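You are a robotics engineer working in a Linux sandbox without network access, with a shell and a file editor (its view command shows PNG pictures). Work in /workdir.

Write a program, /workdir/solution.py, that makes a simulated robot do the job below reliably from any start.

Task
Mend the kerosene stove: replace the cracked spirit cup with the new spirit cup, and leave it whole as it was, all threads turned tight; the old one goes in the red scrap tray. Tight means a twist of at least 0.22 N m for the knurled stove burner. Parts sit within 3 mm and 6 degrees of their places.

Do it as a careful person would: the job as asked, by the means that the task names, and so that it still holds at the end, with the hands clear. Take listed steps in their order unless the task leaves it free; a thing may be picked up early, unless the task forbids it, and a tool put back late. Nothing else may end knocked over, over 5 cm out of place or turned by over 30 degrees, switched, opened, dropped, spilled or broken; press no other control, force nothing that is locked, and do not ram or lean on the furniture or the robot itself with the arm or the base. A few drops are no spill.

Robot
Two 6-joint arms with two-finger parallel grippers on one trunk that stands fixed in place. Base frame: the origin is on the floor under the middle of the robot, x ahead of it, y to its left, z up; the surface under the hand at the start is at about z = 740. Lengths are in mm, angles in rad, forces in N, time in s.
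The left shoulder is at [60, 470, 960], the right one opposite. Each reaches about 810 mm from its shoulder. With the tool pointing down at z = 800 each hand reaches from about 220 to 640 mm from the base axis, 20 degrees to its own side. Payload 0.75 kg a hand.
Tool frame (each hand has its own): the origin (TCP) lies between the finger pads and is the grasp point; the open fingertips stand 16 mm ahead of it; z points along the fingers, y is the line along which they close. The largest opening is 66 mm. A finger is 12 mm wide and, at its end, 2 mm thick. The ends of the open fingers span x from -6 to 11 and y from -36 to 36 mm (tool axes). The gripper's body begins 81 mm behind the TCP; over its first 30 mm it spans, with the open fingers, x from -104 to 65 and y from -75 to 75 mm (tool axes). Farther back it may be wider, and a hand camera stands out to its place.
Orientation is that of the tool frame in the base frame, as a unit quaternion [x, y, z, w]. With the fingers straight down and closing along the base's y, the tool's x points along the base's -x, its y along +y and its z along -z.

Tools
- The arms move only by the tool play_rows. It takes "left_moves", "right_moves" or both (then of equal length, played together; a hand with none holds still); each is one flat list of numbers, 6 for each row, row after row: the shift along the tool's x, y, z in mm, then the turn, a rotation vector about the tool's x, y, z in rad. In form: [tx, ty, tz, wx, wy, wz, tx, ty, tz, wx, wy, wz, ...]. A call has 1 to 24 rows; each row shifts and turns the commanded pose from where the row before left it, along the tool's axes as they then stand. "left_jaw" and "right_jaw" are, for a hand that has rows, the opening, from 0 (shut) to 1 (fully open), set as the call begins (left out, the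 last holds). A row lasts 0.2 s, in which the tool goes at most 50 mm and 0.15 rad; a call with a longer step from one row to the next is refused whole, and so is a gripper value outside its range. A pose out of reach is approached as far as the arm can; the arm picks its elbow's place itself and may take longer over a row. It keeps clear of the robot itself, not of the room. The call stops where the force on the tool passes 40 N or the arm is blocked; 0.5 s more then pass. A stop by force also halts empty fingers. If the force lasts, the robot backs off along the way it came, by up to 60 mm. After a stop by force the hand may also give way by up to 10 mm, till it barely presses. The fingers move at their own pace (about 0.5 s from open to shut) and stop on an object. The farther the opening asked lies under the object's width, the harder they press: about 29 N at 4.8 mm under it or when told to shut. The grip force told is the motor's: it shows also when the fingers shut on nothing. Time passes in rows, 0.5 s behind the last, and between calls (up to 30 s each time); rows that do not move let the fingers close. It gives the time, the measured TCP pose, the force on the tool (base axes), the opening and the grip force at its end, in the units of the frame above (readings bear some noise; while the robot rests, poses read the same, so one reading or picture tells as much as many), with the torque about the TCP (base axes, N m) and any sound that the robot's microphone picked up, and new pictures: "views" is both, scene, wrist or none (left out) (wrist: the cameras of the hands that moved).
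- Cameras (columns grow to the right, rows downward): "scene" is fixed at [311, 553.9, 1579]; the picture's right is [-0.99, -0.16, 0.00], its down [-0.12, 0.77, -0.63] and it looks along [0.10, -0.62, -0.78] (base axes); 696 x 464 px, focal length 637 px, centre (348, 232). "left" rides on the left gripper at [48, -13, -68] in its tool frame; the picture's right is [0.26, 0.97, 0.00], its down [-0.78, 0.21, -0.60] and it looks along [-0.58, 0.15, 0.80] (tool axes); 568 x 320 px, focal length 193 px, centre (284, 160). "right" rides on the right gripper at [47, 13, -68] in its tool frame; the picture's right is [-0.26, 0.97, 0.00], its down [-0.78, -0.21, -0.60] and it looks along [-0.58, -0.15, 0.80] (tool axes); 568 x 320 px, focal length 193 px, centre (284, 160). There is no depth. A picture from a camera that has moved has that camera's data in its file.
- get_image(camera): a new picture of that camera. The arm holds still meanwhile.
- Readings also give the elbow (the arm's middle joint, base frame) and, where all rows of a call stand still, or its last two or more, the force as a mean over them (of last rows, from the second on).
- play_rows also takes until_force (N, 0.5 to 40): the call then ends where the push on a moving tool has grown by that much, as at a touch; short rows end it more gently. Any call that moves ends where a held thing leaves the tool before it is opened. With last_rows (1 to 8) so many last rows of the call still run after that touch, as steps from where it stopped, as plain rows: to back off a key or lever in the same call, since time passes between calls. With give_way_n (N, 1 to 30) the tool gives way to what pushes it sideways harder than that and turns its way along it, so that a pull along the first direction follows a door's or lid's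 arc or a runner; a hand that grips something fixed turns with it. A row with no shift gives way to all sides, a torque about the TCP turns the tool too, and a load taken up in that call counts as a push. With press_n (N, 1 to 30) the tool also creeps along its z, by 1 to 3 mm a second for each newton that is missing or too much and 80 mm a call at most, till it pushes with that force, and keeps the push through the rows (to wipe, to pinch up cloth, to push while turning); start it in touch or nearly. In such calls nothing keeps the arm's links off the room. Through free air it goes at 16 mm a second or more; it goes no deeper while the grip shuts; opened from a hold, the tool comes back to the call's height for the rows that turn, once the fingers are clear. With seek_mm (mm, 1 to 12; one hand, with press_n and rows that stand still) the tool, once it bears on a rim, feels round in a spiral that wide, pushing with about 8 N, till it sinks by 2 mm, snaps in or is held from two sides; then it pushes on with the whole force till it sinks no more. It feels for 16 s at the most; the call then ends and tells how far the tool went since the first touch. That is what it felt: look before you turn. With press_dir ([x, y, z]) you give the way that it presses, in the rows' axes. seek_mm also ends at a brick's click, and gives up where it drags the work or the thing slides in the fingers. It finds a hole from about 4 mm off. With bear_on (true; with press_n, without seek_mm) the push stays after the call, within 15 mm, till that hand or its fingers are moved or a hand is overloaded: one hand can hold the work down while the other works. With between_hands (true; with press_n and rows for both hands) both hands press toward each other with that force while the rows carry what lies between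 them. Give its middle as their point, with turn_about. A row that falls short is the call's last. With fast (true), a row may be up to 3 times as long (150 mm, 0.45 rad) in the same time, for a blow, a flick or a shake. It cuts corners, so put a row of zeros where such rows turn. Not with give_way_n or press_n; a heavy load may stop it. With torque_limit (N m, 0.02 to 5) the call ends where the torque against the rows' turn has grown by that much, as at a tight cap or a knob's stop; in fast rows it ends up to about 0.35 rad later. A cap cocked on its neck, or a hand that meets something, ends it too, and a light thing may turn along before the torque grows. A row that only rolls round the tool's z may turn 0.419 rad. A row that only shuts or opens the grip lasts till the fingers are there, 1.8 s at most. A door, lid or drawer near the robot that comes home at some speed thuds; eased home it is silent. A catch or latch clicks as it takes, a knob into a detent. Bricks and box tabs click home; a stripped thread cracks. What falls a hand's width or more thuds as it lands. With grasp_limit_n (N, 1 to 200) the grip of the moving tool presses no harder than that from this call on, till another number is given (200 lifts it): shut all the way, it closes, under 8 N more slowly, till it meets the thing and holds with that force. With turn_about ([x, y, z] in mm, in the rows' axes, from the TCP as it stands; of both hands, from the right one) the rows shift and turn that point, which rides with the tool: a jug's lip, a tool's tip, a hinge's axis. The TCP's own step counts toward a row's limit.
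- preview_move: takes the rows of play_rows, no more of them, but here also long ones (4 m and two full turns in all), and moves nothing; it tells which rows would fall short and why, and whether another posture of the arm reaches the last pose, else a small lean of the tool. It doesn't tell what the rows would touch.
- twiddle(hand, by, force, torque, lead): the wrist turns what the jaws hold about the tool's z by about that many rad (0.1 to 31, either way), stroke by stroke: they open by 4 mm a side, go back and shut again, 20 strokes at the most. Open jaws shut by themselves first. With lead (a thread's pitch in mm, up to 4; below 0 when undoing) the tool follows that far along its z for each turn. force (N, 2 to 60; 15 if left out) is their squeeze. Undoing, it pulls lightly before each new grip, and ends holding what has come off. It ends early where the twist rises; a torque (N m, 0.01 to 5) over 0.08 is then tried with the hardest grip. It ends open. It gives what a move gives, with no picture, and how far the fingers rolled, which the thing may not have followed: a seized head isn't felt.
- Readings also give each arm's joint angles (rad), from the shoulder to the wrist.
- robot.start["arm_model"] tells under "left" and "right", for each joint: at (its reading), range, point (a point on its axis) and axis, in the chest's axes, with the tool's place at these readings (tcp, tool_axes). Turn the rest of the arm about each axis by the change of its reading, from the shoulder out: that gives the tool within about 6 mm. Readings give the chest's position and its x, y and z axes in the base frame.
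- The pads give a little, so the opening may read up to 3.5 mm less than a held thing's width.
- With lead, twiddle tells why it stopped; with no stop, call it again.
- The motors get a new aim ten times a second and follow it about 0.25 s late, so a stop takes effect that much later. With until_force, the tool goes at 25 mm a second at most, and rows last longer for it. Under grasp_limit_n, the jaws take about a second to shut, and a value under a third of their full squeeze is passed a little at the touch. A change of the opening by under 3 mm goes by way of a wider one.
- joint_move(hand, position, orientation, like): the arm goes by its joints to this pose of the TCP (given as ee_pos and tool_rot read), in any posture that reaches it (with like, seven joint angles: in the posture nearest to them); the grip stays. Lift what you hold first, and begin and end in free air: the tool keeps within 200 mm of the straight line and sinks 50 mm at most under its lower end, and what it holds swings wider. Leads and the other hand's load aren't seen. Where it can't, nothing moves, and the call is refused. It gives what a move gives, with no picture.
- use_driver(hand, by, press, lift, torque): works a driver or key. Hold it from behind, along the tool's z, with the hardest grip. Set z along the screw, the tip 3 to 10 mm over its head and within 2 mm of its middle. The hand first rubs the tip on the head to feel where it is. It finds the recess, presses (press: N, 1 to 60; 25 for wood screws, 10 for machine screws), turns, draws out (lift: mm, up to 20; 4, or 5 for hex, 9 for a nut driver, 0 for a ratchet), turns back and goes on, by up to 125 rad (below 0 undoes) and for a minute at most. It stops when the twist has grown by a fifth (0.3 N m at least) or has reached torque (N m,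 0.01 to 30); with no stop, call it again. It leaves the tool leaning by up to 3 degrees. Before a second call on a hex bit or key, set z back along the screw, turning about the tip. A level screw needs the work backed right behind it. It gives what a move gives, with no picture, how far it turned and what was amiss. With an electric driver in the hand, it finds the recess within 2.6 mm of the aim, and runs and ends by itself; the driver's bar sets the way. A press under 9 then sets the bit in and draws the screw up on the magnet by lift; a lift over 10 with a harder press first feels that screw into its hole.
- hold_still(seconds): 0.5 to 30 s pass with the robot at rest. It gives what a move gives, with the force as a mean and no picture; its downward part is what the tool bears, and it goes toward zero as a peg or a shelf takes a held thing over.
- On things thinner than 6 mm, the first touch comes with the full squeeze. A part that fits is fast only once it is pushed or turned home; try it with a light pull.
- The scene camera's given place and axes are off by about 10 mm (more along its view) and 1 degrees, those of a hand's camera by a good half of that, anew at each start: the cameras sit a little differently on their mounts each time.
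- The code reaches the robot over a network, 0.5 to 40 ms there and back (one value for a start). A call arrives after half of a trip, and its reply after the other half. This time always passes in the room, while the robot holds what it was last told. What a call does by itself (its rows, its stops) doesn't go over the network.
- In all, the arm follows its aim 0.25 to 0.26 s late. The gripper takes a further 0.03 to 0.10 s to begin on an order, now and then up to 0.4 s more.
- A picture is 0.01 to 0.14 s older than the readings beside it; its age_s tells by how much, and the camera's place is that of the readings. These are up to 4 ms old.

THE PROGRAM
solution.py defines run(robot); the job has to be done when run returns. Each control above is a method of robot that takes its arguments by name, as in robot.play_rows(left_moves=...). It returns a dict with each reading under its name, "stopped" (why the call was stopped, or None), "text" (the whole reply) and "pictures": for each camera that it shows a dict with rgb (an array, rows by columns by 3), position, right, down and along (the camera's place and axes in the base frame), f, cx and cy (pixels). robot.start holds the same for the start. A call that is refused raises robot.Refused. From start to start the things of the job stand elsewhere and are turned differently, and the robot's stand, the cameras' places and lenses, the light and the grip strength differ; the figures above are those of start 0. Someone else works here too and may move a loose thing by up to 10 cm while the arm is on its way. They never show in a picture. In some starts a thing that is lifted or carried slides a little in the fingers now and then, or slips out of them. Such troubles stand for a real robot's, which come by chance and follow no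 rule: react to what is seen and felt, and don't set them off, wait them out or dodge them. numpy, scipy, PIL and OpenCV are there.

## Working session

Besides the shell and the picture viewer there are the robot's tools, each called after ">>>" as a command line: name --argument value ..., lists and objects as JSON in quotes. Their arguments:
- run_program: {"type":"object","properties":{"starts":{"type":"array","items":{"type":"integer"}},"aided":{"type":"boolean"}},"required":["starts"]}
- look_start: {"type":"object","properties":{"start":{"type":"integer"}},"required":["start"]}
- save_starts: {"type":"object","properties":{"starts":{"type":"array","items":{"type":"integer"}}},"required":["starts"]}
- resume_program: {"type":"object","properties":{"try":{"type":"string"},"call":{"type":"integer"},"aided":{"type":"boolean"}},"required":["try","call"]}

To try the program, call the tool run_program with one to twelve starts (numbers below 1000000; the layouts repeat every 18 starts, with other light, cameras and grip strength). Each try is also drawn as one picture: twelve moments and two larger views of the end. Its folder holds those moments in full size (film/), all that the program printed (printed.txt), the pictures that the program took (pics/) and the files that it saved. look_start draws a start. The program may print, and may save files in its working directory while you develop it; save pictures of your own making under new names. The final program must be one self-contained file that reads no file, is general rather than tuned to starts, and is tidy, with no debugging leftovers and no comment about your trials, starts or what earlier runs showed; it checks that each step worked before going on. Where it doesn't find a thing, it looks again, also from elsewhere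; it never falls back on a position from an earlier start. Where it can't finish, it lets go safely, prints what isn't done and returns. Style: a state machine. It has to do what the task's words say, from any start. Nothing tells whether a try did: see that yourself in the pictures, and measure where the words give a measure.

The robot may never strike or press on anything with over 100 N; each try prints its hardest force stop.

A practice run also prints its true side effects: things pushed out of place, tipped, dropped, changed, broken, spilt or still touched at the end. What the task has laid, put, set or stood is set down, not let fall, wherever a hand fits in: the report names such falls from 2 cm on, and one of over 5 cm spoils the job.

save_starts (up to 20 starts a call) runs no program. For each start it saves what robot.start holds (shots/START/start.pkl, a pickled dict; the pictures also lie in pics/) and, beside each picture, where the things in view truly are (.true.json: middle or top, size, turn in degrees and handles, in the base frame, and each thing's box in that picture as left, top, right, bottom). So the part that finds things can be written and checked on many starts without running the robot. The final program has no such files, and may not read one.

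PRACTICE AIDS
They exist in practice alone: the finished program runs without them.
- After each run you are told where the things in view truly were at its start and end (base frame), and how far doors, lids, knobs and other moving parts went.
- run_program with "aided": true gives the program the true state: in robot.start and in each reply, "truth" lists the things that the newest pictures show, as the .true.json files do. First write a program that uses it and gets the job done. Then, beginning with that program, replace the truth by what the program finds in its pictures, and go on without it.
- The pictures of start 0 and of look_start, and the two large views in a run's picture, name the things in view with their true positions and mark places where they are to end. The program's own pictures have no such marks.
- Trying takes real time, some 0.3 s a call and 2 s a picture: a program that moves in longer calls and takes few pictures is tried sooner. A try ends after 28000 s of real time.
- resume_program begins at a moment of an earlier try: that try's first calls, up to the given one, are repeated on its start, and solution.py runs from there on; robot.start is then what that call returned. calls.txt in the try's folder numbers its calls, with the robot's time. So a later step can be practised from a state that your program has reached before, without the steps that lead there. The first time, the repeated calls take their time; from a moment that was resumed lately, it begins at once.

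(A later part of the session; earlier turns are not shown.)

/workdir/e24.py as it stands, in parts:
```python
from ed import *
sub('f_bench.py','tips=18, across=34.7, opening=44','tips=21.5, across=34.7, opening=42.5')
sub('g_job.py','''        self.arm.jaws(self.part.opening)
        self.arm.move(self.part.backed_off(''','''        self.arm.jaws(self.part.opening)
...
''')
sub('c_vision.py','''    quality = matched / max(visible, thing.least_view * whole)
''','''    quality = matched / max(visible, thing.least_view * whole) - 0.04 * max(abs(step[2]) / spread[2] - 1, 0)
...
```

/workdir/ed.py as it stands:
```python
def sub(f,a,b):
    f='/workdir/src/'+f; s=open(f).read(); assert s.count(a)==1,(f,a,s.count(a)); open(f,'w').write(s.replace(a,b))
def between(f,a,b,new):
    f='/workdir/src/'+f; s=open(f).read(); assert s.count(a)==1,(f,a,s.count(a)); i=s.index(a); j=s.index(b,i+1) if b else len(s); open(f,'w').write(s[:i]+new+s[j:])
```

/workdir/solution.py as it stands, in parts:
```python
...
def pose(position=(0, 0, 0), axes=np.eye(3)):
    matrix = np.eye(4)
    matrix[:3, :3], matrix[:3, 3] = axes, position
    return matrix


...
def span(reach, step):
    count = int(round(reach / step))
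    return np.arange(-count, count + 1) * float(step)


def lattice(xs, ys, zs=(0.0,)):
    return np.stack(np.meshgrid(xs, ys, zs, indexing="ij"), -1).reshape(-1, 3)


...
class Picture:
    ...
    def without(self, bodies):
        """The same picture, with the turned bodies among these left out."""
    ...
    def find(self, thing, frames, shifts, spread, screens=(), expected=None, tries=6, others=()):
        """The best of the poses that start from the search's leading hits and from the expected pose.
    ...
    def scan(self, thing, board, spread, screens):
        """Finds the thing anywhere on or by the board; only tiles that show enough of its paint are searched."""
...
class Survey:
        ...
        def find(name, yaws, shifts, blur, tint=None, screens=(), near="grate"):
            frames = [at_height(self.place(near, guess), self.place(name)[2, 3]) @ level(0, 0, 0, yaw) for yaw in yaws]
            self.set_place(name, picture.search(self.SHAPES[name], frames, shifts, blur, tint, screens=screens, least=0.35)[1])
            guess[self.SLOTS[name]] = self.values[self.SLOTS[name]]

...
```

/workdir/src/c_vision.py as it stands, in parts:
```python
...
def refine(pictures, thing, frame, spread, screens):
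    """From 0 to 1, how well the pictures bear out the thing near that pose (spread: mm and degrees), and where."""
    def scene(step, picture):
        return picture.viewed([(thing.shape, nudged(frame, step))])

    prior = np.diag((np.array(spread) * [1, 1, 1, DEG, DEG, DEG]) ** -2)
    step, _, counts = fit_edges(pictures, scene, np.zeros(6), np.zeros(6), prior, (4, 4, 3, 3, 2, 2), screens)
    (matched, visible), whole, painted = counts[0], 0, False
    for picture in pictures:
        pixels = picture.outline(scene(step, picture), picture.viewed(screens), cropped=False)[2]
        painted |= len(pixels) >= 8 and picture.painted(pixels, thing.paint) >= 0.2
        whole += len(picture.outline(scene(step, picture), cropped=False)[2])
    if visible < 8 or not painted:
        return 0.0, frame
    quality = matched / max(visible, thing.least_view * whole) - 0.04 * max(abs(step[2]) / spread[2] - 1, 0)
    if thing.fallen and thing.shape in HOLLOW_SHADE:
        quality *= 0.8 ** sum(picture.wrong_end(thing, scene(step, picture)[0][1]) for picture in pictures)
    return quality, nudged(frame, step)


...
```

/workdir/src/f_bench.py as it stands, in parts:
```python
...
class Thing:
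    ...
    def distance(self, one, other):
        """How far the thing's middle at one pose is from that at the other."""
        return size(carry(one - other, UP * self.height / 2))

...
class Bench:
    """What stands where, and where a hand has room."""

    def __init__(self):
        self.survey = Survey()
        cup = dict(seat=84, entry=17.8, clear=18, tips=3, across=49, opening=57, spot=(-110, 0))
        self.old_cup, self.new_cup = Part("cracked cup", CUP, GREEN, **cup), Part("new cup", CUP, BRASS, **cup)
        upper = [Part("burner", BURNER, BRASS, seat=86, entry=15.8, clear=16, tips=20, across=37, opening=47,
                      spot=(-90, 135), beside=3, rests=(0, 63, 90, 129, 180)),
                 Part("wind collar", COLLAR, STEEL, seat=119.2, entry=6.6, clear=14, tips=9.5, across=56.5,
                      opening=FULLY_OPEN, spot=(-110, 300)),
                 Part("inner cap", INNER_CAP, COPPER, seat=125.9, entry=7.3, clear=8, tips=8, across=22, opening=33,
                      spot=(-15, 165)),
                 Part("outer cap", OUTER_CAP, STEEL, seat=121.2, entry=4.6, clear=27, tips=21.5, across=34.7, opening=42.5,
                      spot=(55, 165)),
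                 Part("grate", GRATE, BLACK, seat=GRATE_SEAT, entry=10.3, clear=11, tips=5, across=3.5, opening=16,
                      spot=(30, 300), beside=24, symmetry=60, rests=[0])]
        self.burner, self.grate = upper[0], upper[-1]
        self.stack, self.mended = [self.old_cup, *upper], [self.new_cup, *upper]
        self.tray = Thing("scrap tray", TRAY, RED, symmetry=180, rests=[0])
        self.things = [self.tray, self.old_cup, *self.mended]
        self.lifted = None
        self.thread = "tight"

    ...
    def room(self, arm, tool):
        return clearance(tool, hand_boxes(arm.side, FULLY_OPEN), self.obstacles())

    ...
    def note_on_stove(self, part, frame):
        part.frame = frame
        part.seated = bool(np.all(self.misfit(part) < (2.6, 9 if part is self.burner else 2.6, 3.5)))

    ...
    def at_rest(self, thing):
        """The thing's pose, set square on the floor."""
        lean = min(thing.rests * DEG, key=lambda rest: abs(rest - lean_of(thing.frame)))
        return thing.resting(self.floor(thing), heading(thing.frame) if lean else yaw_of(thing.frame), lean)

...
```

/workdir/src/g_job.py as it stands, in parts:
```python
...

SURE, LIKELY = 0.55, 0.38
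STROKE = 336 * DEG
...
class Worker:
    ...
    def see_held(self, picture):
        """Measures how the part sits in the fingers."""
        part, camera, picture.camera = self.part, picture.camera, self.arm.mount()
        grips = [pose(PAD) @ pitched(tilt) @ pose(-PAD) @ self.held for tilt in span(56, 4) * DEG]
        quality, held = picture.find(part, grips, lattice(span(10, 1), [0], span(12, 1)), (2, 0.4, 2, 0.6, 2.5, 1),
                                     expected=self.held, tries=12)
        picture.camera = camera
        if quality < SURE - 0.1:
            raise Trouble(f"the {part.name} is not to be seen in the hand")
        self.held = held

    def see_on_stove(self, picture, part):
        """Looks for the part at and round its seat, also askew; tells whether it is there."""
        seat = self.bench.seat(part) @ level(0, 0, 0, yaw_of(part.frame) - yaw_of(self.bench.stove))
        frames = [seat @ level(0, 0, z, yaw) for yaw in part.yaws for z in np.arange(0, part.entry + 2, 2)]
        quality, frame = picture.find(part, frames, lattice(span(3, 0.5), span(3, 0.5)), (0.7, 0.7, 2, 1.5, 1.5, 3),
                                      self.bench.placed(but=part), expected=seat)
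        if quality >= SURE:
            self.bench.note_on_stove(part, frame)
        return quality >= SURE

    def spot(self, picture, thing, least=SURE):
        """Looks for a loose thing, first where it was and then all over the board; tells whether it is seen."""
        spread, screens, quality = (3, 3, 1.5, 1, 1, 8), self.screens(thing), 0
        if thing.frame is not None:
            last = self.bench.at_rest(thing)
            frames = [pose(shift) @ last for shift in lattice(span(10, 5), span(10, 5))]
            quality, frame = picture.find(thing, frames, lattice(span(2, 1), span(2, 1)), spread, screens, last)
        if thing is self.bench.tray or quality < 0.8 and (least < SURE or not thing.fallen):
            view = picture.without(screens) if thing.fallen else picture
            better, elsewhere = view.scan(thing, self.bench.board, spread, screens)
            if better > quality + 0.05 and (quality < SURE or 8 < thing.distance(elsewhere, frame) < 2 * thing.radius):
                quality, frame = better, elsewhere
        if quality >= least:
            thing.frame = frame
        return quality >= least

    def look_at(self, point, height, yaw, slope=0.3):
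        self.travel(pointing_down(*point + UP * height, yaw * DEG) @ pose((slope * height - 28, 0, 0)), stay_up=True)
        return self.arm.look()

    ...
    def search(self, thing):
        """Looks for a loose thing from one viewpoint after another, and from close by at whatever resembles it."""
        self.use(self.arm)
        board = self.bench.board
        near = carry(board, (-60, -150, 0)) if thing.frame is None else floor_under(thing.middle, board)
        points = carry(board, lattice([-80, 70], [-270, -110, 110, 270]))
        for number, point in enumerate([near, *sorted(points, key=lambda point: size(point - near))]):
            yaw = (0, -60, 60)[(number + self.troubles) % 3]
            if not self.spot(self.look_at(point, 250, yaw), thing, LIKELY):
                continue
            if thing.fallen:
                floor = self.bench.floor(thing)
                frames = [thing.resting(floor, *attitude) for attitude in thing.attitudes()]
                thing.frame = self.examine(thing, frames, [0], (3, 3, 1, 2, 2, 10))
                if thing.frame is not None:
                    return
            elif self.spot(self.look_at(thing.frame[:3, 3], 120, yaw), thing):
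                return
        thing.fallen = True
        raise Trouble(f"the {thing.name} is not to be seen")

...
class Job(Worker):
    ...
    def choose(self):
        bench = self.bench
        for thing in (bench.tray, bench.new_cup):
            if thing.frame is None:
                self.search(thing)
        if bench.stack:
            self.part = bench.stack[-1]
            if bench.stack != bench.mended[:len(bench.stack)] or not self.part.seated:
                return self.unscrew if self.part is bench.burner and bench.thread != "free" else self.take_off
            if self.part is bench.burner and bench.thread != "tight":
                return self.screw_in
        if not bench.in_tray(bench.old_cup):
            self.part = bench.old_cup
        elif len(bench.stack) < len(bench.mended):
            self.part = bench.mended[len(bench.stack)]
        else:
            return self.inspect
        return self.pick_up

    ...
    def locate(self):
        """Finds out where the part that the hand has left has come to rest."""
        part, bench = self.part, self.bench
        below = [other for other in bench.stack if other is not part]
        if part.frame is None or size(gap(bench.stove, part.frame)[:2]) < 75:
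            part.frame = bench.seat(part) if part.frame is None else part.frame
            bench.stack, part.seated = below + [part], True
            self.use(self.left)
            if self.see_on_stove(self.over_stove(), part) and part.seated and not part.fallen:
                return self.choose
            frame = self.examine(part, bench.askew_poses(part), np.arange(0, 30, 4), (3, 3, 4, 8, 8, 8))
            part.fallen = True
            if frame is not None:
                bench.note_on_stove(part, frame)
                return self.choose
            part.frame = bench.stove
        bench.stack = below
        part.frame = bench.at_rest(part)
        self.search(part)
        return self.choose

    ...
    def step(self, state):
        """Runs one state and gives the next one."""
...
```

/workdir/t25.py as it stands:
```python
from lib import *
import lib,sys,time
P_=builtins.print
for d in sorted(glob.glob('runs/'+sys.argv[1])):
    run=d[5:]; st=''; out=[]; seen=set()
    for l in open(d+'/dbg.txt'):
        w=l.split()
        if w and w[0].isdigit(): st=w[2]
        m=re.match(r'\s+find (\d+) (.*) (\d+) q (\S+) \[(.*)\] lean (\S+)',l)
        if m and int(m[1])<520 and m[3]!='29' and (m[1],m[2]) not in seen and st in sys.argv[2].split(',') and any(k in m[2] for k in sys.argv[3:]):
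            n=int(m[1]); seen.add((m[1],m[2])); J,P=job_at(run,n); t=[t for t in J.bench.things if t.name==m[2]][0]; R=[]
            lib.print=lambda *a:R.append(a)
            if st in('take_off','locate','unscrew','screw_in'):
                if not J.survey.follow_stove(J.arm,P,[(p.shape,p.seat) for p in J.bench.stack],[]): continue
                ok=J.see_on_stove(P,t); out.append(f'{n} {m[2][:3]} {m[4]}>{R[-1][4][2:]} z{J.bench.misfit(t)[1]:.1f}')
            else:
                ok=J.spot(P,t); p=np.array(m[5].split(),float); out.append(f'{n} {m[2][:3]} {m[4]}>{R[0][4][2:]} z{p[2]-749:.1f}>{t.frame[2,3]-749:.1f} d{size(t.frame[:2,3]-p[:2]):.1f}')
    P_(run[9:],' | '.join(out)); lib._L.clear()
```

```bash
cd /workdir; python3 - <<'E'
from ed import *
sub('g_job.py','(3, 3, 1.5, 1, 1, 8)','(3, 3, 0.3, 1, 1, 8)')
sub('c_vision.py',' - 0.04 * max(abs(step[2]) / spread[2] - 1, 0)','')
sub('f_bench.py','9 if part is self.burner','11 if part is self.burner')
E
(python3 t25.py '025*' pick_up cup > v/a.txt &  python3 t25.py '025*' pick_up burner cap collar grate > v/b.txt; wait); cat v/a.txt v/b.txt
```

```text
100 185 cra 0.80>0.79 z0.6>0.1 d0.1 | 216 new 0.84>0.83 z0.3>0.1 d0.1
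101 241 new 0.69>0.75 z-0.2>0.0 d0.0 | 245 new 0.64>0.75 z-0.8>-0.1 d0.2
102 219 cra 0.83>0.82 z0.6>0.1 d0.1 | 246 new 0.75>0.74 z0.2>0.1 d0.1
103 166 new 0.93>0.94 z-0.4>-0.1 d0.1
104 191 cra 0.09>0.14 z0.4>0.4 d14.9 | 194 cra 0.19>0.18 z-0.2>-0.0 d16.1 | 197 cra 0.88>0.87 z-0.2>-0.0 d0.1 | 200 cra 0.84>0.82 z0.2>0.0 d0.1 | 233 new 0.93>0.94 z-0.2>-0.0 d0.1 | 255 new 0.85>0.87 z-0.1>0.0 d0.0
105 186 cra 0.88>0.87 z1.5>0.5 d0.2 | 211 cra 0.90>0.85 z1.4>0.4 d0.2 | 235 new 0.93>0.92 z-0.2>0.0 d0.0 | 258 new 0.79>0.88 z-0.4>0.1 d0.2 | 281 new 0.87>0.88 z0.1>0.0 d0.0
106 221 cra 0.82>0.78 z1.6>0.4 d0.2 | 252 new 0.85>0.86 z-0.2>-0.0 d0.1
107 173 new 0.86>0.86 z-0.1>0.0 d0.0 | 177 new 0.92>0.93 z0.2>0.1 d0.1
108 176 cra 0.79>0.79 z0.0>-0.0 d0.0 | 208 new 0.68>0.65 z-3.1>-0.2 d1.3 | 238 new 0.61>0.67 z-1.2>-0.1 d0.3
109 189 new 0.63>0.83 z-1.1>0.1 d0.3
110 197 cra 0.69>0.75 z0.0>0.0 d0.3 | 224 new 0.66>0.65 z0.0>0.0 d0.1 | 258 new 0.65>0.73 z-4.1>0.0 d2.3 | 276 new 0.63>0.61 z-0.2>0.0 d0.1 | 298 new 0.72>0.71 z-1.5>-0.1 d0.5
111 188 new 0.91>0.90 z0.0>0.0 d0.1
100 252 bur 0.71>0.72 z0.1>-0.0 d0.0 | 333 win 0.91>0.91 z0.1>0.1 d0.0 | 366 inn 0.99>0.96 z1.6>0.2 d0.3 | 402 out 0.96>0.96 z-0.6>-0.2 d0.1 | 432 gra 0.80>0.80 z0.1>0.1 d0.0
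101 286 bur 0.74>0.75 z-0.1>-0.0 d0.0 | 366 win 0.81>0.80 z0.4>0.2 d0.1 | 405 inn 0.92>0.92 z0.8>0.1 d0.2 | 428 out 0.96>0.97 z-0.3>-0.1 d0.0 | 456 gra 0.79>0.78 z0.7>0.5 d0.0
102 291 bur 0.78>0.78 z0.3>0.1 d0.1 | 371 win 0.94>0.94 z0.8>0.5 d0.1 | 399 inn 0.98>0.92 z2.1>0.3 d0.3 | 434 out 0.93>0.92 z0.0>-0.0 d0.0 | 474 gra 0.80>0.79 z1.1>1.0 d0.1
103 200 bur 0.73>0.75 z1.0>0.1 d0.1 | 277 win 0.92>0.92 z0.2>0.1 d0.1 | 307 inn 0.95>0.96 z1.6>0.2 d0.3 | 337 out 0.93>0.93 z0.1>0.1 d0.1 | 359 gra 0.86>0.86 z1.0>0.9 d0.0
104 291 bur 0.73>0.71 z0.5>0.1 d0.1 | 367 win 0.91>0.90 z1.0>0.5 d0.2 | 393 inn 0.95>0.93 z1.9>0.2 d0.3 | 418 out 0.98>0.98 z0.1>0.0 d0.0 | 447 gra 0.85>0.85 z1.2>1.0 d0.1
105 307 bur 0.76>0.75 z-0.2>-0.0 d0.0 | 390 win 0.97>0.96 z0.2>0.1 d0.1 | 424 inn 0.96>0.94 z1.3>0.1 d0.2 | 454 out 0.97>0.96 z-0.8>-0.2 d0.1 | 486 gra 0.84>0.83 z0.4>0.3 d0.0
106 291 bur 0.77>0.78 z0.3>0.0 d0.1 | 389 win 0.94>0.93 z0.3>0.2 d0.1 | 422 inn 1.00>0.99 z2.3>0.3 d0.5 | 451 out 0.97>0.98 z-0.2>-0.0 d0.1 | 484 gra 0.84>0.84 z0.9>0.8 d0.0
107 202 bur 0.80>0.79 z0.2>0.1 d0.0 | 285 win 0.95>0.95 z0.4>0.2 d0.1 | 309 inn 0.99>0.98 z1.6>0.2 d0.5 | 341 out 0.94>0.96 z-0.6>-0.2 d0.1 | 368 gra 0.86>0.86 z0.4>0.3 d0.0
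108 262 bur 0.61>0.59 z0.4>0.0 d0.1 | 347 win 0.72>0.74 z1.5>0.4 d0.3 | 375 inn 0.86>0.87 z-0.3>-0.0 d0.1 | 405 out 0.97>0.96 z0.9>0.2 d0.1 | 438 gra 0.80>0.80 z1.9>1.6 d0.1
109 228 bur 0.73>0.68 z1.7>0.1 d0.3 | 312 win 0.89>0.88 z0.7>0.4 d0.1 | 355 inn 0.88>0.91 z-1.0>-0.2 d0.4 | 379 out 0.97>0.96 z-0.3>-0.1 d0.0 | 412 gra 0.84>0.83 z0.2>0.2 d0.1
110 332 bur 0.67>0.67 z-0.6>-0.1 d0.1 | 427 win 0.86>0.84 z-0.7>-0.2 d0.2 | 454 inn 0.91>0.91 z0.7>0.1 d0.2 | 489 out 0.96>0.93 z-1.4>-0.2 d0.2
111 231 bur 0.76>0.74 z0.4>0.0 d0.1 | 321 win 0.97>0.97 z-0.2>-0.1 d0.0 | 347 inn 1.00>0.99 z1.8>0.2 d0.4 | 381 out 0.91>0.93 z-0.7>-0.2 d0.1 | 416 gra 0.83>0.84 z0.1>0.1 d0.0
```

```bash
cd /workdir; cat > e25.py <<'E'
from ed import *
sub('g_job.py','SURE, LIKELY = 0.55, 0.38','SURE, CLEAR, LIKELY = 0.55, 0.47, 0.38')
sub('g_job.py','quality < SURE - 0.1','quality < CLEAR')
sub('g_job.py','''        if quality >= SURE:
            self.bench.note_on_stove(part, frame)
        return quality >= SURE''','''        if quality >= CLEAR:
            self.bench.note_on_stove(part, frame)
        return quality >= CLEAR''')
between('g_job.py','    def spot(self','    def look_at(','''    def spot(self, picture, thing, from_afar=False):
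        """Looks for a loose thing, first where it was and then all over the board; tells whether it is seen."""
        spread, screens, quality = (3, 3, 0.3, 1, 1, 8), self.screens(thing), 0
        least = LIKELY if from_afar else CLEAR
        if thing.frame is not None:
            last = self.bench.at_rest(thing)
            frames = [pose(shift) @ last for shift in lattice(span(10, 5), span(10, 5))]
            quality, frame = picture.find(thing, frames, lattice(span(2, 1), span(2, 1)), spread, screens, last)
        if thing is self.bench.tray or quality < 0.8 and (from_afar or not thing.fallen):
            view = picture.without(screens) if thing.fallen else picture
            better, elsewhere = view.scan(thing, self.bench.board, spread, screens)
            if better > max(quality + 0.05, LIKELY if from_afar else SURE):
                if quality < least or 8 < thing.distance(elsewhere, frame) < (np.inf if from_afar else 2 * thing.radius):
                    quality, frame = better, elsewhere
        if quality >= least:
            thing.frame = frame
        return quality >= least

''')
sub('g_job.py','thing, LIKELY):','thing, from_afar=True):')
sub('g_job.py','''            self.part = bench.stack[-1]
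            if bench.stack !=''','''            self.part = bench.stack[-1]
            if bench.shaken:
                bench.shaken = False
                return self.locate
            if bench.stack !=''')
sub('g_job.py','''            part.frame = bench.stove
''','''            part.frame, bench.shaken = bench.stove, bool(below)
''')
sub('f_bench.py','''        self.lifted = None
        self.thread = "tight"''','''        self.lifted, self.thread, self.shaken = None, "tight", False''')
sub('f_bench.py','''    """What stands where, and where a hand has room."""''','''    """What stands where, and where a hand has room.

    stack: the parts now on the stove, from the bottom up; lifted: the part in a hand; thread: whether the burner is
    tight, loose or free; shaken: something has fallen off the stove, so the stack is to be looked at anew.
    """''')
E
python3 e25.py; python3 mk.py; python3 t25.py '025_start10[34]' scrap,pick_up tray cup; python3 -m pyflakes solution.py 2>&1 | head -5
```

```text
103 155 scr 0.80>0.83 z-2.3>-0.4 d14.7 | 163 cra 0.79>0.80 z4.6>4.3 d0.0 | 166 new 0.93>0.94 z-0.4>-0.1 d0.1
104 191 cra 0.09>0.14 z0.4>0.4 d14.9 | 194 cra 0.19>0.18 z-0.2>-0.0 d16.1 | 197 cra 0.88>0.87 z-0.2>-0.0 d0.1 | 200 cra 0.84>0.82 z0.2>0.0 d0.1 | 218 scr 0.86>0.86 z-1.2>-0.5 d0.1 | 222 scr 0.88>0.88 z-0.6>-0.3 d0.1 | 230 cra 0.79>0.85 z1.6>3.7 d0.4 | 233 new 0.93>0.94 z-0.2>-0.0 d0.1 | 255 new 0.85>0.87 z-0.1>0.0 d0.0
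python3.13: No module named pyflakes
```

>>> run_program --starts '[110,112,113,114,115,116,117,118,119,120,121,122]'

```text
start 110: the program ran to its end; ended at 798 s after 538 calls; force stops 0; side effects: none; picture: runs/026_start110/film.png
truly, at the start (base frame, mm): new spirit cup middle [318.0, -124.0, 756.0], turned -145.0 degrees; steel wind collar middle [454.0, 80.0, 880.0], turned -90.0 degrees; perforated outer cap middle [454.0, 80.0, 886.0], turned -90.0 degrees; black pan grate middle [454.0, 80.0, 915.0], turned -90.0 degrees; cracked spirit cup middle [454.0, 80.0, 840.0], turned -90.0 degrees; kero scrap top [494.0, -110.0, 753.0], turned -90.0 degrees; brass stove tank middle [458.0, 68.0, 833.0], turned -90.0 degrees; kerosene stove board middle [429.0, 80.0, 750.0], turned -90.0 degrees; red scrap tray middle [494.0, -110.0, 763.0], turned -90.0 degrees
truly, at the end (base frame, mm): new spirit cup middle [452.0, 85.0, 840.0], turned -75.0 degrees; steel wind collar middle [451.0, 85.0, 880.0], turned -90.0 degrees; perforated outer cap middle [451.0, 85.0, 886.0], turned -90.0 degrees; black pan grate middle [452.0, 84.0, 915.0], turned -91.0 degrees; knurled stove burner middle [452.0, 85.0, 859.0], turned -39.0 degrees; cracked spirit cup middle [497.0, -108.0, 760.0], turned -59.0 degrees; kero scrap top [494.0, -110.0, 753.0], turned -90.0 degrees; teal pack towel middle [465.0, -662.0, 761.0], its own corners [[562.0, -581.0, 741.0], [536.0, -655.0, 741.0], [425.0, -764.0, 758.0], [482.0, -591.0, 747.0]], 22% lying open

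start 112: the program ran to its end; ended at 717 s after 471 calls; force stops 1, the hardest at 40 N; side effects: none; picture: runs/026_start112/film.png
truly, at the start (base frame, mm): new spirit cup middle [287.0, 98.0, 756.0], turned -99.0 degrees; steel wind collar middle [404.0, 130.0, 880.0], turned -90.0 degrees; perforated outer cap middle [404.0, 130.0, 886.0], turned -90.0 degrees; black pan grate middle [404.0, 130.0, 915.0], turned -90.0 degrees; knurled stove burner middle [404.0, 130.0, 859.0], turned -90.0 degrees; cracked spirit cup middle [404.0, 130.0, 840.0], turned -90.0 degrees; kero scrap top [360.0, -69.0, 753.0], turned 76.0 degrees; red scrap tray middle [360.0, -69.0, 763.0], turned 76.0 degrees; brass stove tank middle [409.0, 118.0, 833.0], turned -90.0 degrees; kerosene stove board middle [379.0, 130.0, 750.0], turned -90.0 degrees
truly, at the end (base frame, mm): new spirit cup middle [403.0, 133.0, 840.0], turned -13.0 degrees; steel wind collar middle [404.0, 132.0, 880.0], turned -86.0 degrees; perforated outer cap middle [404.0, 133.0, 886.0], turned -79.0 degrees; black pan grate middle [404.0, 132.0, 915.0], turned -90.0 degrees; knurled stove burner middle [403.0, 133.0, 859.0], turned 145.0 degrees; cracked spirit cup middle [360.0, -61.0, 760.0], turned 78.0 degrees; kero scrap top [360.0, -69.0, 753.0], turned 76.0 degrees; teal pack towel middle [415.0, -612.0, 761.0], its own corners [[511.0, -531.0, 741.0], [486.0, -605.0, 741.0], [375.0, -714.0, 758.0], [432.0, -541.0, 747.0]], 22% lying open; brass stove tank middle [408.0, 121.0, 833.0], turned -89.0 degrees

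start 113: the program ran to its end; ended at 695 s after 473 calls; force stops 0; side effects: none; picture: runs/026_start113/film.png
truly, at the start (base frame, mm): new spirit cup middle [283.0, 4.0, 756.0], turned -109.0 degrees; steel wind collar middle [404.0, 230.0, 880.0], turned -90.0 degrees; perforated outer cap middle [404.0, 230.0, 886.0], turned -90.0 degrees; black pan grate middle [404.0, 230.0, 915.0], turned -90.0 degrees; knurled stove burner middle [404.0, 230.0, 859.0], turned -90.0 degrees; cracked spirit cup middle [404.0, 230.0, 840.0], turned -90.0 degrees; kero scrap top [408.0, 64.0, 753.0], turned 7.0 degrees; red scrap tray middle [408.0, 64.0, 763.0], turned 7.0 degrees; brass stove tank middle [408.0, 218.0, 833.0], turned -90.0 degrees; kerosene stove board middle [379.0, 230.0, 750.0], turned -90.0 degrees
truly, at the end (base frame, mm): new spirit cup middle [401.0, 235.0, 840.0], turned -131.0 degrees; steel wind collar middle [400.0, 235.0, 880.0], turned -87.0 degrees; perforated outer cap middle [400.0, 235.0, 886.0], turned -87.0 degrees; black pan grate middle [400.0, 236.0, 915.0], turned -91.0 degrees; knurled stove burner middle [400.0, 235.0, 859.0], turned 150.0 degrees; cracked spirit cup middle [408.0, 62.0, 760.0], turned -101.0 degrees; kero scrap top [408.0, 64.0, 753.0], turned 7.0 degrees; brass stove tank middle [405.0, 223.0, 833.0], turned -90.0 degrees; teal pack towel middle [415.0, -512.0, 761.0], its own corners [[511.0, -431.0, 741.0], [486.0, -505.0, 741.0], [375.0, -614.0, 758.0], [432.0, -441.0, 747.0]], 22% lying open; kerosene stove board middle [379.0, 230.0, 750.0], turned -90.0 degrees

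start 114: the program ran to its end; ended at 750 s after 505 calls; force stops 0; side effects: none; picture: runs/026_start114/film.png
truly, at the start (base frame, mm): new spirit cup middle [321.0, -3.0, 756.0], turned -10.0 degrees; steel wind collar middle [454.0, 80.0, 880.0], turned -90.0 degrees; perforated outer cap middle [454.0, 80.0, 886.0], turned -90.0 degrees; black pan grate middle [454.0, 80.0, 915.0], turned -90.0 degrees; knurled stove burner middle [454.0, 80.0, 859.0], turned -90.0 degrees; cracked spirit cup middle [454.0, 80.0, 840.0], turned -90.0 degrees; kero scrap top [457.0, -90.0, 753.0], turned 95.0 degrees; red scrap tray middle [457.0, -90.0, 763.0], turned 95.0 degrees; brass stove tank middle [459.0, 68.0, 833.0], turned -90.0 degrees; kerosene stove board middle [429.0, 80.0, 750.0], turned -90.0 degrees
truly, at the end (base frame, mm): new spirit cup middle [450.0, 85.0, 840.0], turned 31.0 degrees; steel wind collar middle [450.0, 86.0, 880.0], turned -89.0 degrees; perforated outer cap middle [450.0, 85.0, 886.0], turned -89.0 degrees; black pan grate middle [451.0, 84.0, 915.0], turned -90.0 degrees; knurled stove burner middle [450.0, 85.0, 859.0], turned 158.0 degrees; cracked spirit cup middle [459.0, -90.0, 760.0], turned -60.0 degrees; kero scrap top [457.0, -90.0, 753.0], turned 95.0 degrees; teal pack towel middle [465.0, -662.0, 761.0], its own corners [[561.0, -581.0, 741.0], [536.0, -655.0, 741.0], [425.0, -764.0, 758.0], [482.0, -591.0, 747.0]], 22% lying open

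start 115: the program ran to its end; ended at 783 s after 518 calls; force stops 0; side effects: none; picture: runs/026_start115/film.png
truly, at the start (base frame, mm): new spirit cup middle [398.0, -14.0, 756.0], turned -115.0 degrees; steel wind collar middle [454.0, 130.0, 880.0], turned -90.0 degrees; perforated outer cap middle [454.0, 130.0, 886.0], turned -90.0 degrees; black pan grate middle [454.0, 130.0, 915.0], turned -90.0 degrees; cracked spirit cup middle [454.0, 130.0, 840.0], turned -90.0 degrees; kero scrap top [494.0, -60.0, 753.0], turned -90.0 degrees; red scrap tray middle [494.0, -60.0, 763.0], turned -90.0 degrees; brass stove tank middle [458.0, 118.0, 833.0], turned -90.0 degrees; kerosene stove board middle [429.0, 130.0, 750.0], turned -90.0 degrees
truly, at the end (base frame, mm): new spirit cup middle [451.0, 132.0, 840.0], turned -135.0 degrees; steel wind collar middle [450.0, 133.0, 880.0], turned -89.0 degrees; perforated outer cap middle [451.0, 133.0, 886.0], turned -80.0 degrees; black pan grate middle [452.0, 132.0, 915.0], turned -90.0 degrees; knurled stove burner middle [451.0, 133.0, 859.0], turned 157.0 degrees; cracked spirit cup middle [491.0, -65.0, 760.0], turned -58.0 degrees; kero scrap top [494.0, -60.0, 753.0], turned -90.0 degrees; teal pack towel middle [465.0, -612.0, 761.0], its own corners [[561.0, -531.0, 741.0], [536.0, -605.0, 741.0], [425.0, -714.0, 758.0], [482.0, -541.0, 747.0]], 22% lying open

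start 116: the program ran to its end; ended at 681 s after 438 calls; force stops 0; side effects: none; picture: runs/026_start116/film.png
truly, at the start (base frame, mm): new spirit cup middle [375.0, 24.0, 756.0], turned -53.0 degrees; steel wind collar middle [454.0, 230.0, 880.0], turned -90.0 degrees; perforated outer cap middle [454.0, 230.0, 886.0], turned -90.0 degrees; black pan grate middle [454.0, 230.0, 915.0], turned -90.0 degrees; knurled stove burner middle [454.0, 230.0, 859.0], turned -90.0 degrees; cracked spirit cup middle [454.0, 230.0, 840.0], turned -90.0 degrees; kero scrap top [494.0, 40.0, 753.0], turned -90.0 degrees; brass stove tank middle [459.0, 218.0, 833.0], turned -90.0 degrees; red scrap tray middle [494.0, 40.0, 763.0], turned -90.0 degrees; kerosene stove board middle [429.0, 230.0, 750.0], turned -90.0 degrees
truly, at the end (base frame, mm): new spirit cup middle [447.0, 233.0, 840.0], turned -55.0 degrees; steel wind collar middle [447.0, 233.0, 880.0], turned -88.0 degrees; perforated outer cap middle [448.0, 233.0, 886.0], turned -81.0 degrees; black pan grate middle [449.0, 234.0, 915.0], turned -90.0 degrees; knurled stove burner middle [448.0, 233.0, 859.0], turned 155.0 degrees; cracked spirit cup middle [495.0, 39.0, 760.0], turned -87.0 degrees; kero scrap top [494.0, 40.0, 753.0], turned -90.0 degrees; teal pack towel middle [465.0, -512.0, 761.0], its own corners [[561.0, -431.0, 741.0], [536.0, -505.0, 741.0], [425.0, -614.0, 758.0], [482.0, -441.0, 747.0]], 22% lying open; brass stove tank middle [452.0, 221.0, 833.0], turned -90.0 degrees; kerosene stove board middle [429.0, 230.0, 750.0], turned -90.0 degrees

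start 117: the program ran to its end; ended at 770 s after 517 calls; force stops 0; side effects: none; picture: runs/026_start117/film.png
truly, at the start (base frame, mm): new spirit cup middle [354.0, -60.0, 756.0], turned -117.0 degrees; steel wind collar middle [454.0, 130.0, 880.0], turned -90.0 degrees; perforated outer cap middle [454.0, 130.0, 886.0], turned -90.0 degrees; black pan grate middle [454.0, 130.0, 915.0], turned -90.0 degrees; knurled stove burner middle [454.0, 130.0, 859.0], turned -90.0 degrees; cracked spirit cup middle [454.0, 130.0, 840.0], turned -90.0 degrees; kero scrap top [494.0, -60.0, 753.0], turned -90.0 degrees; brass stove tank middle [459.0, 118.0, 833.0], turned -90.0 degrees; kerosene stove board middle [429.0, 130.0, 750.0], turned -90.0 degrees; red scrap tray middle [494.0, -60.0, 763.0], turned -90.0 degrees
truly, at the end (base frame, mm): new spirit cup middle [452.0, 131.0, 840.0], turned 102.0 degrees; steel wind collar middle [452.0, 131.0, 880.0], turned -87.0 degrees; perforated outer cap middle [452.0, 131.0, 886.0], turned -87.0 degrees; black pan grate middle [453.0, 132.0, 915.0], turned -90.0 degrees; knurled stove burner middle [452.0, 131.0, 859.0], turned 140.0 degrees; cracked spirit cup middle [493.0, -63.0, 760.0], turned 97.0 degrees; kero scrap top [494.0, -60.0, 753.0], turned -90.0 degrees; teal pack towel middle [465.0, -612.0, 761.0], its own corners [[561.0, -531.0, 741.0], [536.0, -605.0, 741.0], [425.0, -714.0, 758.0], [482.0, -541.0, 747.0]], 22% lying open

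start 118: the program ran to its end; ended at 838 s after 522 calls; force stops 0; side effects: none; picture: runs/026_start118/film.png
truly, at the start (base frame, mm): new spirit cup middle [292.0, -91.0, 756.0], turned 157.0 degrees; steel wind collar middle [404.0, 130.0, 880.0], turned -90.0 degrees; perforated outer cap middle [404.0, 130.0, 886.0], turned -90.0 degrees; black pan grate middle [404.0, 130.0, 915.0], turned -90.0 degrees; cracked spirit cup middle [404.0, 130.0, 840.0], turned -90.0 degrees; kero scrap top [444.0, -60.0, 753.0], turned -90.0 degrees; brass stove tank middle [409.0, 118.0, 833.0], turned -90.0 degrees; kerosene stove board middle [379.0, 130.0, 750.0], turned -90.0 degrees; red scrap tray middle [444.0, -60.0, 763.0], turned -90.0 degrees; kerosene stove leaflet middle [688.0, 102.0, 873.0], turned -90.0 degrees
truly, at the end (base frame, mm): new spirit cup middle [398.0, 135.0, 840.0], turned 178.0 degrees; steel wind collar middle [397.0, 136.0, 880.0], turned -85.0 degrees; perforated outer cap middle [398.0, 136.0, 886.0], turned -86.0 degrees; black pan grate middle [399.0, 135.0, 915.0], turned -88.0 degrees; knurled stove burner middle [398.0, 136.0, 859.0], turned 133.0 degrees; cracked spirit cup middle [441.0, -60.0, 760.0], turned -77.0 degrees; kero scrap top [444.0, -60.0, 753.0], turned -90.0 degrees; teal pack towel middle [415.0, -612.0, 761.0], its own corners [[511.0, -531.0, 741.0], [486.0, -605.0, 741.0], [375.0, -714.0, 758.0], [432.0, -541.0, 747.0]], 22% lying open; brass stove tank middle [403.0, 124.0, 833.0], turned -89.0 degrees

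start 119: the program ran to its end; ended at 736 s after 486 calls; force stops 0; side effects: none; picture: runs/026_start119/film.png
truly, at the start (base frame, mm): new spirit cup middle [288.0, 68.0, 756.0], turned 170.0 degrees; steel wind collar middle [404.0, 130.0, 880.0], turned -90.0 degrees; perforated outer cap middle [404.0, 130.0, 886.0], turned -90.0 degrees; black pan grate middle [404.0, 130.0, 915.0], turned -90.0 degrees; knurled stove burner middle [404.0, 130.0, 859.0], turned -90.0 degrees; cracked spirit cup middle [404.0, 130.0, 840.0], turned -90.0 degrees; kero scrap top [345.0, -94.0, 753.0], turned -99.0 degrees; red scrap tray middle [345.0, -94.0, 763.0], turned -99.0 degrees; brass stove tank middle [409.0, 118.0, 833.0], turned -90.0 degrees; kerosene stove board middle [379.0, 130.0, 750.0], turned -90.0 degrees; kerosene stove leaflet middle [666.0, 69.0, 873.0], turned -83.0 degrees
truly, at the end (base frame, mm): black pan grate middle [401.0, 135.0, 915.0], turned -90.0 degrees; cracked spirit cup middle [343.0, -87.0, 760.0], turned 94.0 degrees; kero scrap top [345.0, -94.0, 753.0], turned -99.0 degrees; teal pack towel middle [415.0, -612.0, 761.0], its own corners [[511.0, -531.0, 741.0], [486.0, -605.0, 741.0], [375.0, -714.0, 758.0], [432.0, -541.0, 747.0]], 22% lying open; brass stove tank middle [405.0, 124.0, 833.0], turned -90.0 degrees

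start 120: the program ran to its end; ended at 732 s after 477 calls; force stops 1, the hardest at 41 N; side effects: none; picture: runs/026_start120/film.png
truly, at the start (base frame, mm): new spirit cup middle [288.0, -96.0, 756.0], turned 47.0 degrees; steel wind collar middle [404.0, 30.0, 880.0], turned -90.0 degrees; perforated outer cap middle [404.0, 30.0, 886.0], turned -90.0 degrees; black pan grate middle [404.0, 30.0, 915.0], turned -90.0 degrees; knurled stove burner middle [404.0, 30.0, 859.0], turned -90.0 degrees; cracked spirit cup middle [404.0, 30.0, 840.0], turned -90.0 degrees; kero scrap top [444.0, -160.0, 753.0], turned -90.0 degrees; brass stove tank middle [409.0, 18.0, 833.0], turned -90.0 degrees; red scrap tray middle [444.0, -160.0, 763.0], turned -90.0 degrees; kerosene stove board middle [379.0, 30.0, 750.0], turned -90.0 degrees; kerosene stove leaflet middle [685.0, 2.0, 873.0], turned -94.0 degrees
truly, at the end (base frame, mm): new spirit cup middle [401.0, 34.0, 840.0], turned -104.0 degrees; steel wind collar middle [401.0, 33.0, 880.0], turned -75.0 degrees; perforated outer cap middle [402.0, 33.0, 886.0], turned -89.0 degrees; black pan grate middle [402.0, 34.0, 915.0], turned -90.0 degrees; cracked spirit cup middle [445.0, -161.0, 760.0], turned -58.0 degrees; kero scrap top [444.0, -161.0, 753.0], turned -90.0 degrees; red scrap tray middle [444.0, -161.0, 763.0], turned -90.0 degrees

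start 121: the program ran to its end; ended at 689 s after 460 calls; force stops 2, the hardest at 41 N; side effects: none; picture: runs/026_start121/film.png
truly, at the start (base frame, mm): new spirit cup middle [331.0, 31.0, 756.0], turned -168.0 degrees; steel wind collar middle [404.0, 230.0, 880.0], turned -90.0 degrees; perforated outer cap middle [404.0, 230.0, 886.0], turned -90.0 degrees; black pan grate middle [404.0, 230.0, 915.0], turned -90.0 degrees; knurled stove burner middle [404.0, 230.0, 859.0], turned -90.0 degrees; cracked spirit cup middle [404.0, 230.0, 840.0], turned -90.0 degrees; kero scrap top [444.0, 40.0, 753.0], turned -90.0 degrees; red scrap tray middle [444.0, 40.0, 763.0], turned -90.0 degrees; brass stove tank middle [409.0, 218.0, 833.0], turned -90.0 degrees; kerosene stove board middle [379.0, 230.0, 750.0], turned -90.0 degrees; kerosene stove leaflet middle [656.0, 238.0, 873.0], turned -90.0 degrees
truly, at the end (base frame, mm): new spirit cup middle [398.0, 236.0, 840.0], turned -169.0 degrees; steel wind collar middle [398.0, 236.0, 880.0], turned -87.0 degrees; perforated outer cap middle [398.0, 236.0, 886.0], turned -90.0 degrees; black pan grate middle [397.0, 235.0, 915.0], turned -91.0 degrees; knurled stove burner middle [397.0, 236.0, 859.0], turned 144.0 degrees; cracked spirit cup middle [443.0, 40.0, 760.0], turned -59.0 degrees; kero scrap top [444.0, 40.0, 753.0], turned -90.0 degrees; teal pack towel middle [415.0, -512.0, 761.0], its own corners [[511.0, -431.0, 741.0], [486.0, -505.0, 741.0], [375.0, -614.0, 758.0], [432.0, -441.0, 747.0]], 22% lying open; brass stove tank middle [402.0, 224.0, 833.0], turned -91.0 degrees; kerosene stove board middle [379.0, 230.0, 750.0], turned -90.0 degrees

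start 122: the program ran to its end; ended at 782 s after 531 calls; force stops 0; side effects: none; picture: runs/026_start122/film.png
truly, at the start (base frame, mm): new spirit cup middle [340.0, -136.0, 756.0], turned 95.0 degrees; steel wind collar middle [404.0, 80.0, 880.0], turned -90.0 degrees; perforated outer cap middle [404.0, 80.0, 886.0], turned -90.0 degrees; black pan grate middle [404.0, 80.0, 915.0], turned -90.0 degrees; knurled stove burner middle [404.0, 80.0, 859.0], turned -90.0 degrees; cracked spirit cup middle [404.0, 80.0, 840.0], turned -90.0 degrees; kero scrap top [444.0, -110.0, 753.0], turned -90.0 degrees; brass stove tank middle [409.0, 68.0, 833.0], turned -90.0 degrees; kerosene stove board middle [379.0, 80.0, 750.0], turned -90.0 degrees; red scrap tray middle [444.0, -110.0, 763.0], turned -90.0 degrees; kerosene stove leaflet middle [681.0, 17.0, 873.0], turned -85.0 degrees
truly, at the end (base frame, mm): new spirit cup middle [402.0, 84.0, 840.0], turned -107.0 degrees; steel wind collar middle [401.0, 83.0, 880.0], turned -88.0 degrees; perforated outer cap middle [402.0, 84.0, 886.0], turned -89.0 degrees; black pan grate middle [400.0, 84.0, 915.0], turned -90.0 degrees; knurled stove burner middle [401.0, 84.0, 859.0], turned 155.0 degrees; cracked spirit cup middle [447.0, -109.0, 760.0], turned -58.0 degrees; kero scrap top [444.0, -110.0, 753.0], turned -90.0 degrees; teal pack towel middle [415.0, -662.0, 761.0], its own corners [[511.0, -581.0, 741.0], [486.0, -655.0, 741.0], [375.0, -764.0, 758.0], [432.0, -591.0, 747.0]], 22% lying open
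```

```bash
cd /workdir; cat > sum.sh <<'E'
for d in runs/$1*; do echo $d $(grep -c Trouble $d/dbg.txt) $(grep tighten $d/dbg.txt | awk '{printf "%.2f ",$3}') $(tail -1 $d/dbg.txt | cut -c1-100); done; grep Trouble runs/$1*/dbg.txt | sed 's/runs.//; s/.dbg.txt:Trouble in//' | cut -c1-130
E
sh sum.sh 026; grep -B5 'STOP.*force' runs/026*/dbg.txt | cut -c10-150
```

```text
runs/026_start110 0 0.38 The stove is mended and the cracked cup lies in the tray.
runs/026_start112 2 0.37 The stove is mended and the cracked cup lies in the tray.
runs/026_start113 0 0.36 The stove is mended and the cracked cup lies in the tray.
runs/026_start114 0 0.36 The stove is mended and the cracked cup lies in the tray.
runs/026_start115 0 0.36 The stove is mended and the cracked cup lies in the tray.
runs/026_start116 0 0.37 The stove is mended and the cracked cup lies in the tray.
runs/026_start117 0 0.34 The stove is mended and the cracked cup lies in the tray.
runs/026_start118 2 0.39 The stove is mended and the cracked cup lies in the tray.
runs/026_start119 1 0.36 The stove is mended and the cracked cup lies in the tray.
runs/026_start120 1 0.37 The stove is mended and the cracked cup lies in the tray.
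runs/026_start121 2 0.38 The stove is mended and the cracked cup lies in the tray.
runs/026_start122 0 0.37 The stove is mended and the cracked cup lies in the tray.
026_start112 put_aside: stopped in row 4 (left hand): the force on the tool passed its limit at 40 N (the readings are from after 
026_start112 pick_up: something keeps the left hand from its place
026_start118 put_aside: stopped in row 1 (left hand): the held thing left the tool; the commanded pose is now the measured one
026_start118 fit: stopped in row 7 (left hand): the held thing left the tool; the commanded pose is now the measured one
026_start119 fit: something keeps the left hand from its place
026_start120 put_aside: stopped in row 4 (left hand): the force on the tool passed its limit at 41 N (the readings are from after 
026_start121 put_aside: stopped in row 4 (left hand): the force on the tool passed its limit at 41 N (the readings are from after 
026_start121 put_aside: stopped in row 4 (left hand): the force on the tool passed its limit at 40 N (the readings are from after 
start112/dbg.txt-    close 85 56.5 33.1
start112/dbg.txt-    lift 86 56.5 [-0.4  0.  -3.9]
start112/dbg.txt-86 137s deliver wind collar
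start112/dbg.txt-86 137s put_aside wind collar
start112/dbg.txt-    find 90 wind collar 29 q 0.76 [ 3.   0.2 23.7] lean 179.7 yaw -30.0
start112/dbg.txt:   STOP 94 stopped in row 4 (left hand): the force on the tool passed its limit at 40 N (the readings are from after the sto

start120/dbg.txt-    close 103 56.3 32.7
start120/dbg.txt-    lift 104 56.3 [-2.6  3.8 -3.4]
start120/dbg.txt-104 149s deliver wind collar
start120/dbg.txt-104 149s put_aside wind collar
start120/dbg.txt-    find 108 wind collar 29 q 0.88 [ 3.9  0.2 27.7] lean 177.8 yaw -29.8
start120/dbg.txt:   STOP 112 stopped in row 4 (left hand): the force on the tool passed its limit at 41 N (the readings are from after the st

start121/dbg.txt-    close 101 56.5 33.0
start121/dbg.txt-    lift 102 56.5 [ 1.9 -2.1 -2.6]
start121/dbg.txt-102 152s deliver wind collar
start121/dbg.txt-102 152s put_aside wind collar
start121/dbg.txt-    find 106 wind collar 29 q 0.87 [ 3.1  0.2 23.5] lean 179.9 yaw -29.8
start121/dbg.txt:   STOP 110 stopped in row 4 (left hand): the force on the tool passed its limit at 41 N (the readings are from after the st
start121/dbg.txt-Trouble in put_aside: stopped in row 4 (left hand): the force on the tool passed its limit at 41 N (the readings are from af
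start121/dbg.txt-110 165s recover wind collar
start121/dbg.txt-111 167s deliver wind collar
start121/dbg.txt-111 167s put_aside wind collar
start121/dbg.txt-    find 113 wind collar 29 q 0.83 [ 2.7  0.3 17.8] lean 178.9 yaw -29.8
start121/dbg.txt:   STOP 115 stopped in row 4 (left hand): the force on the tool passed its limit at 40 N (the readings are from after the st
```

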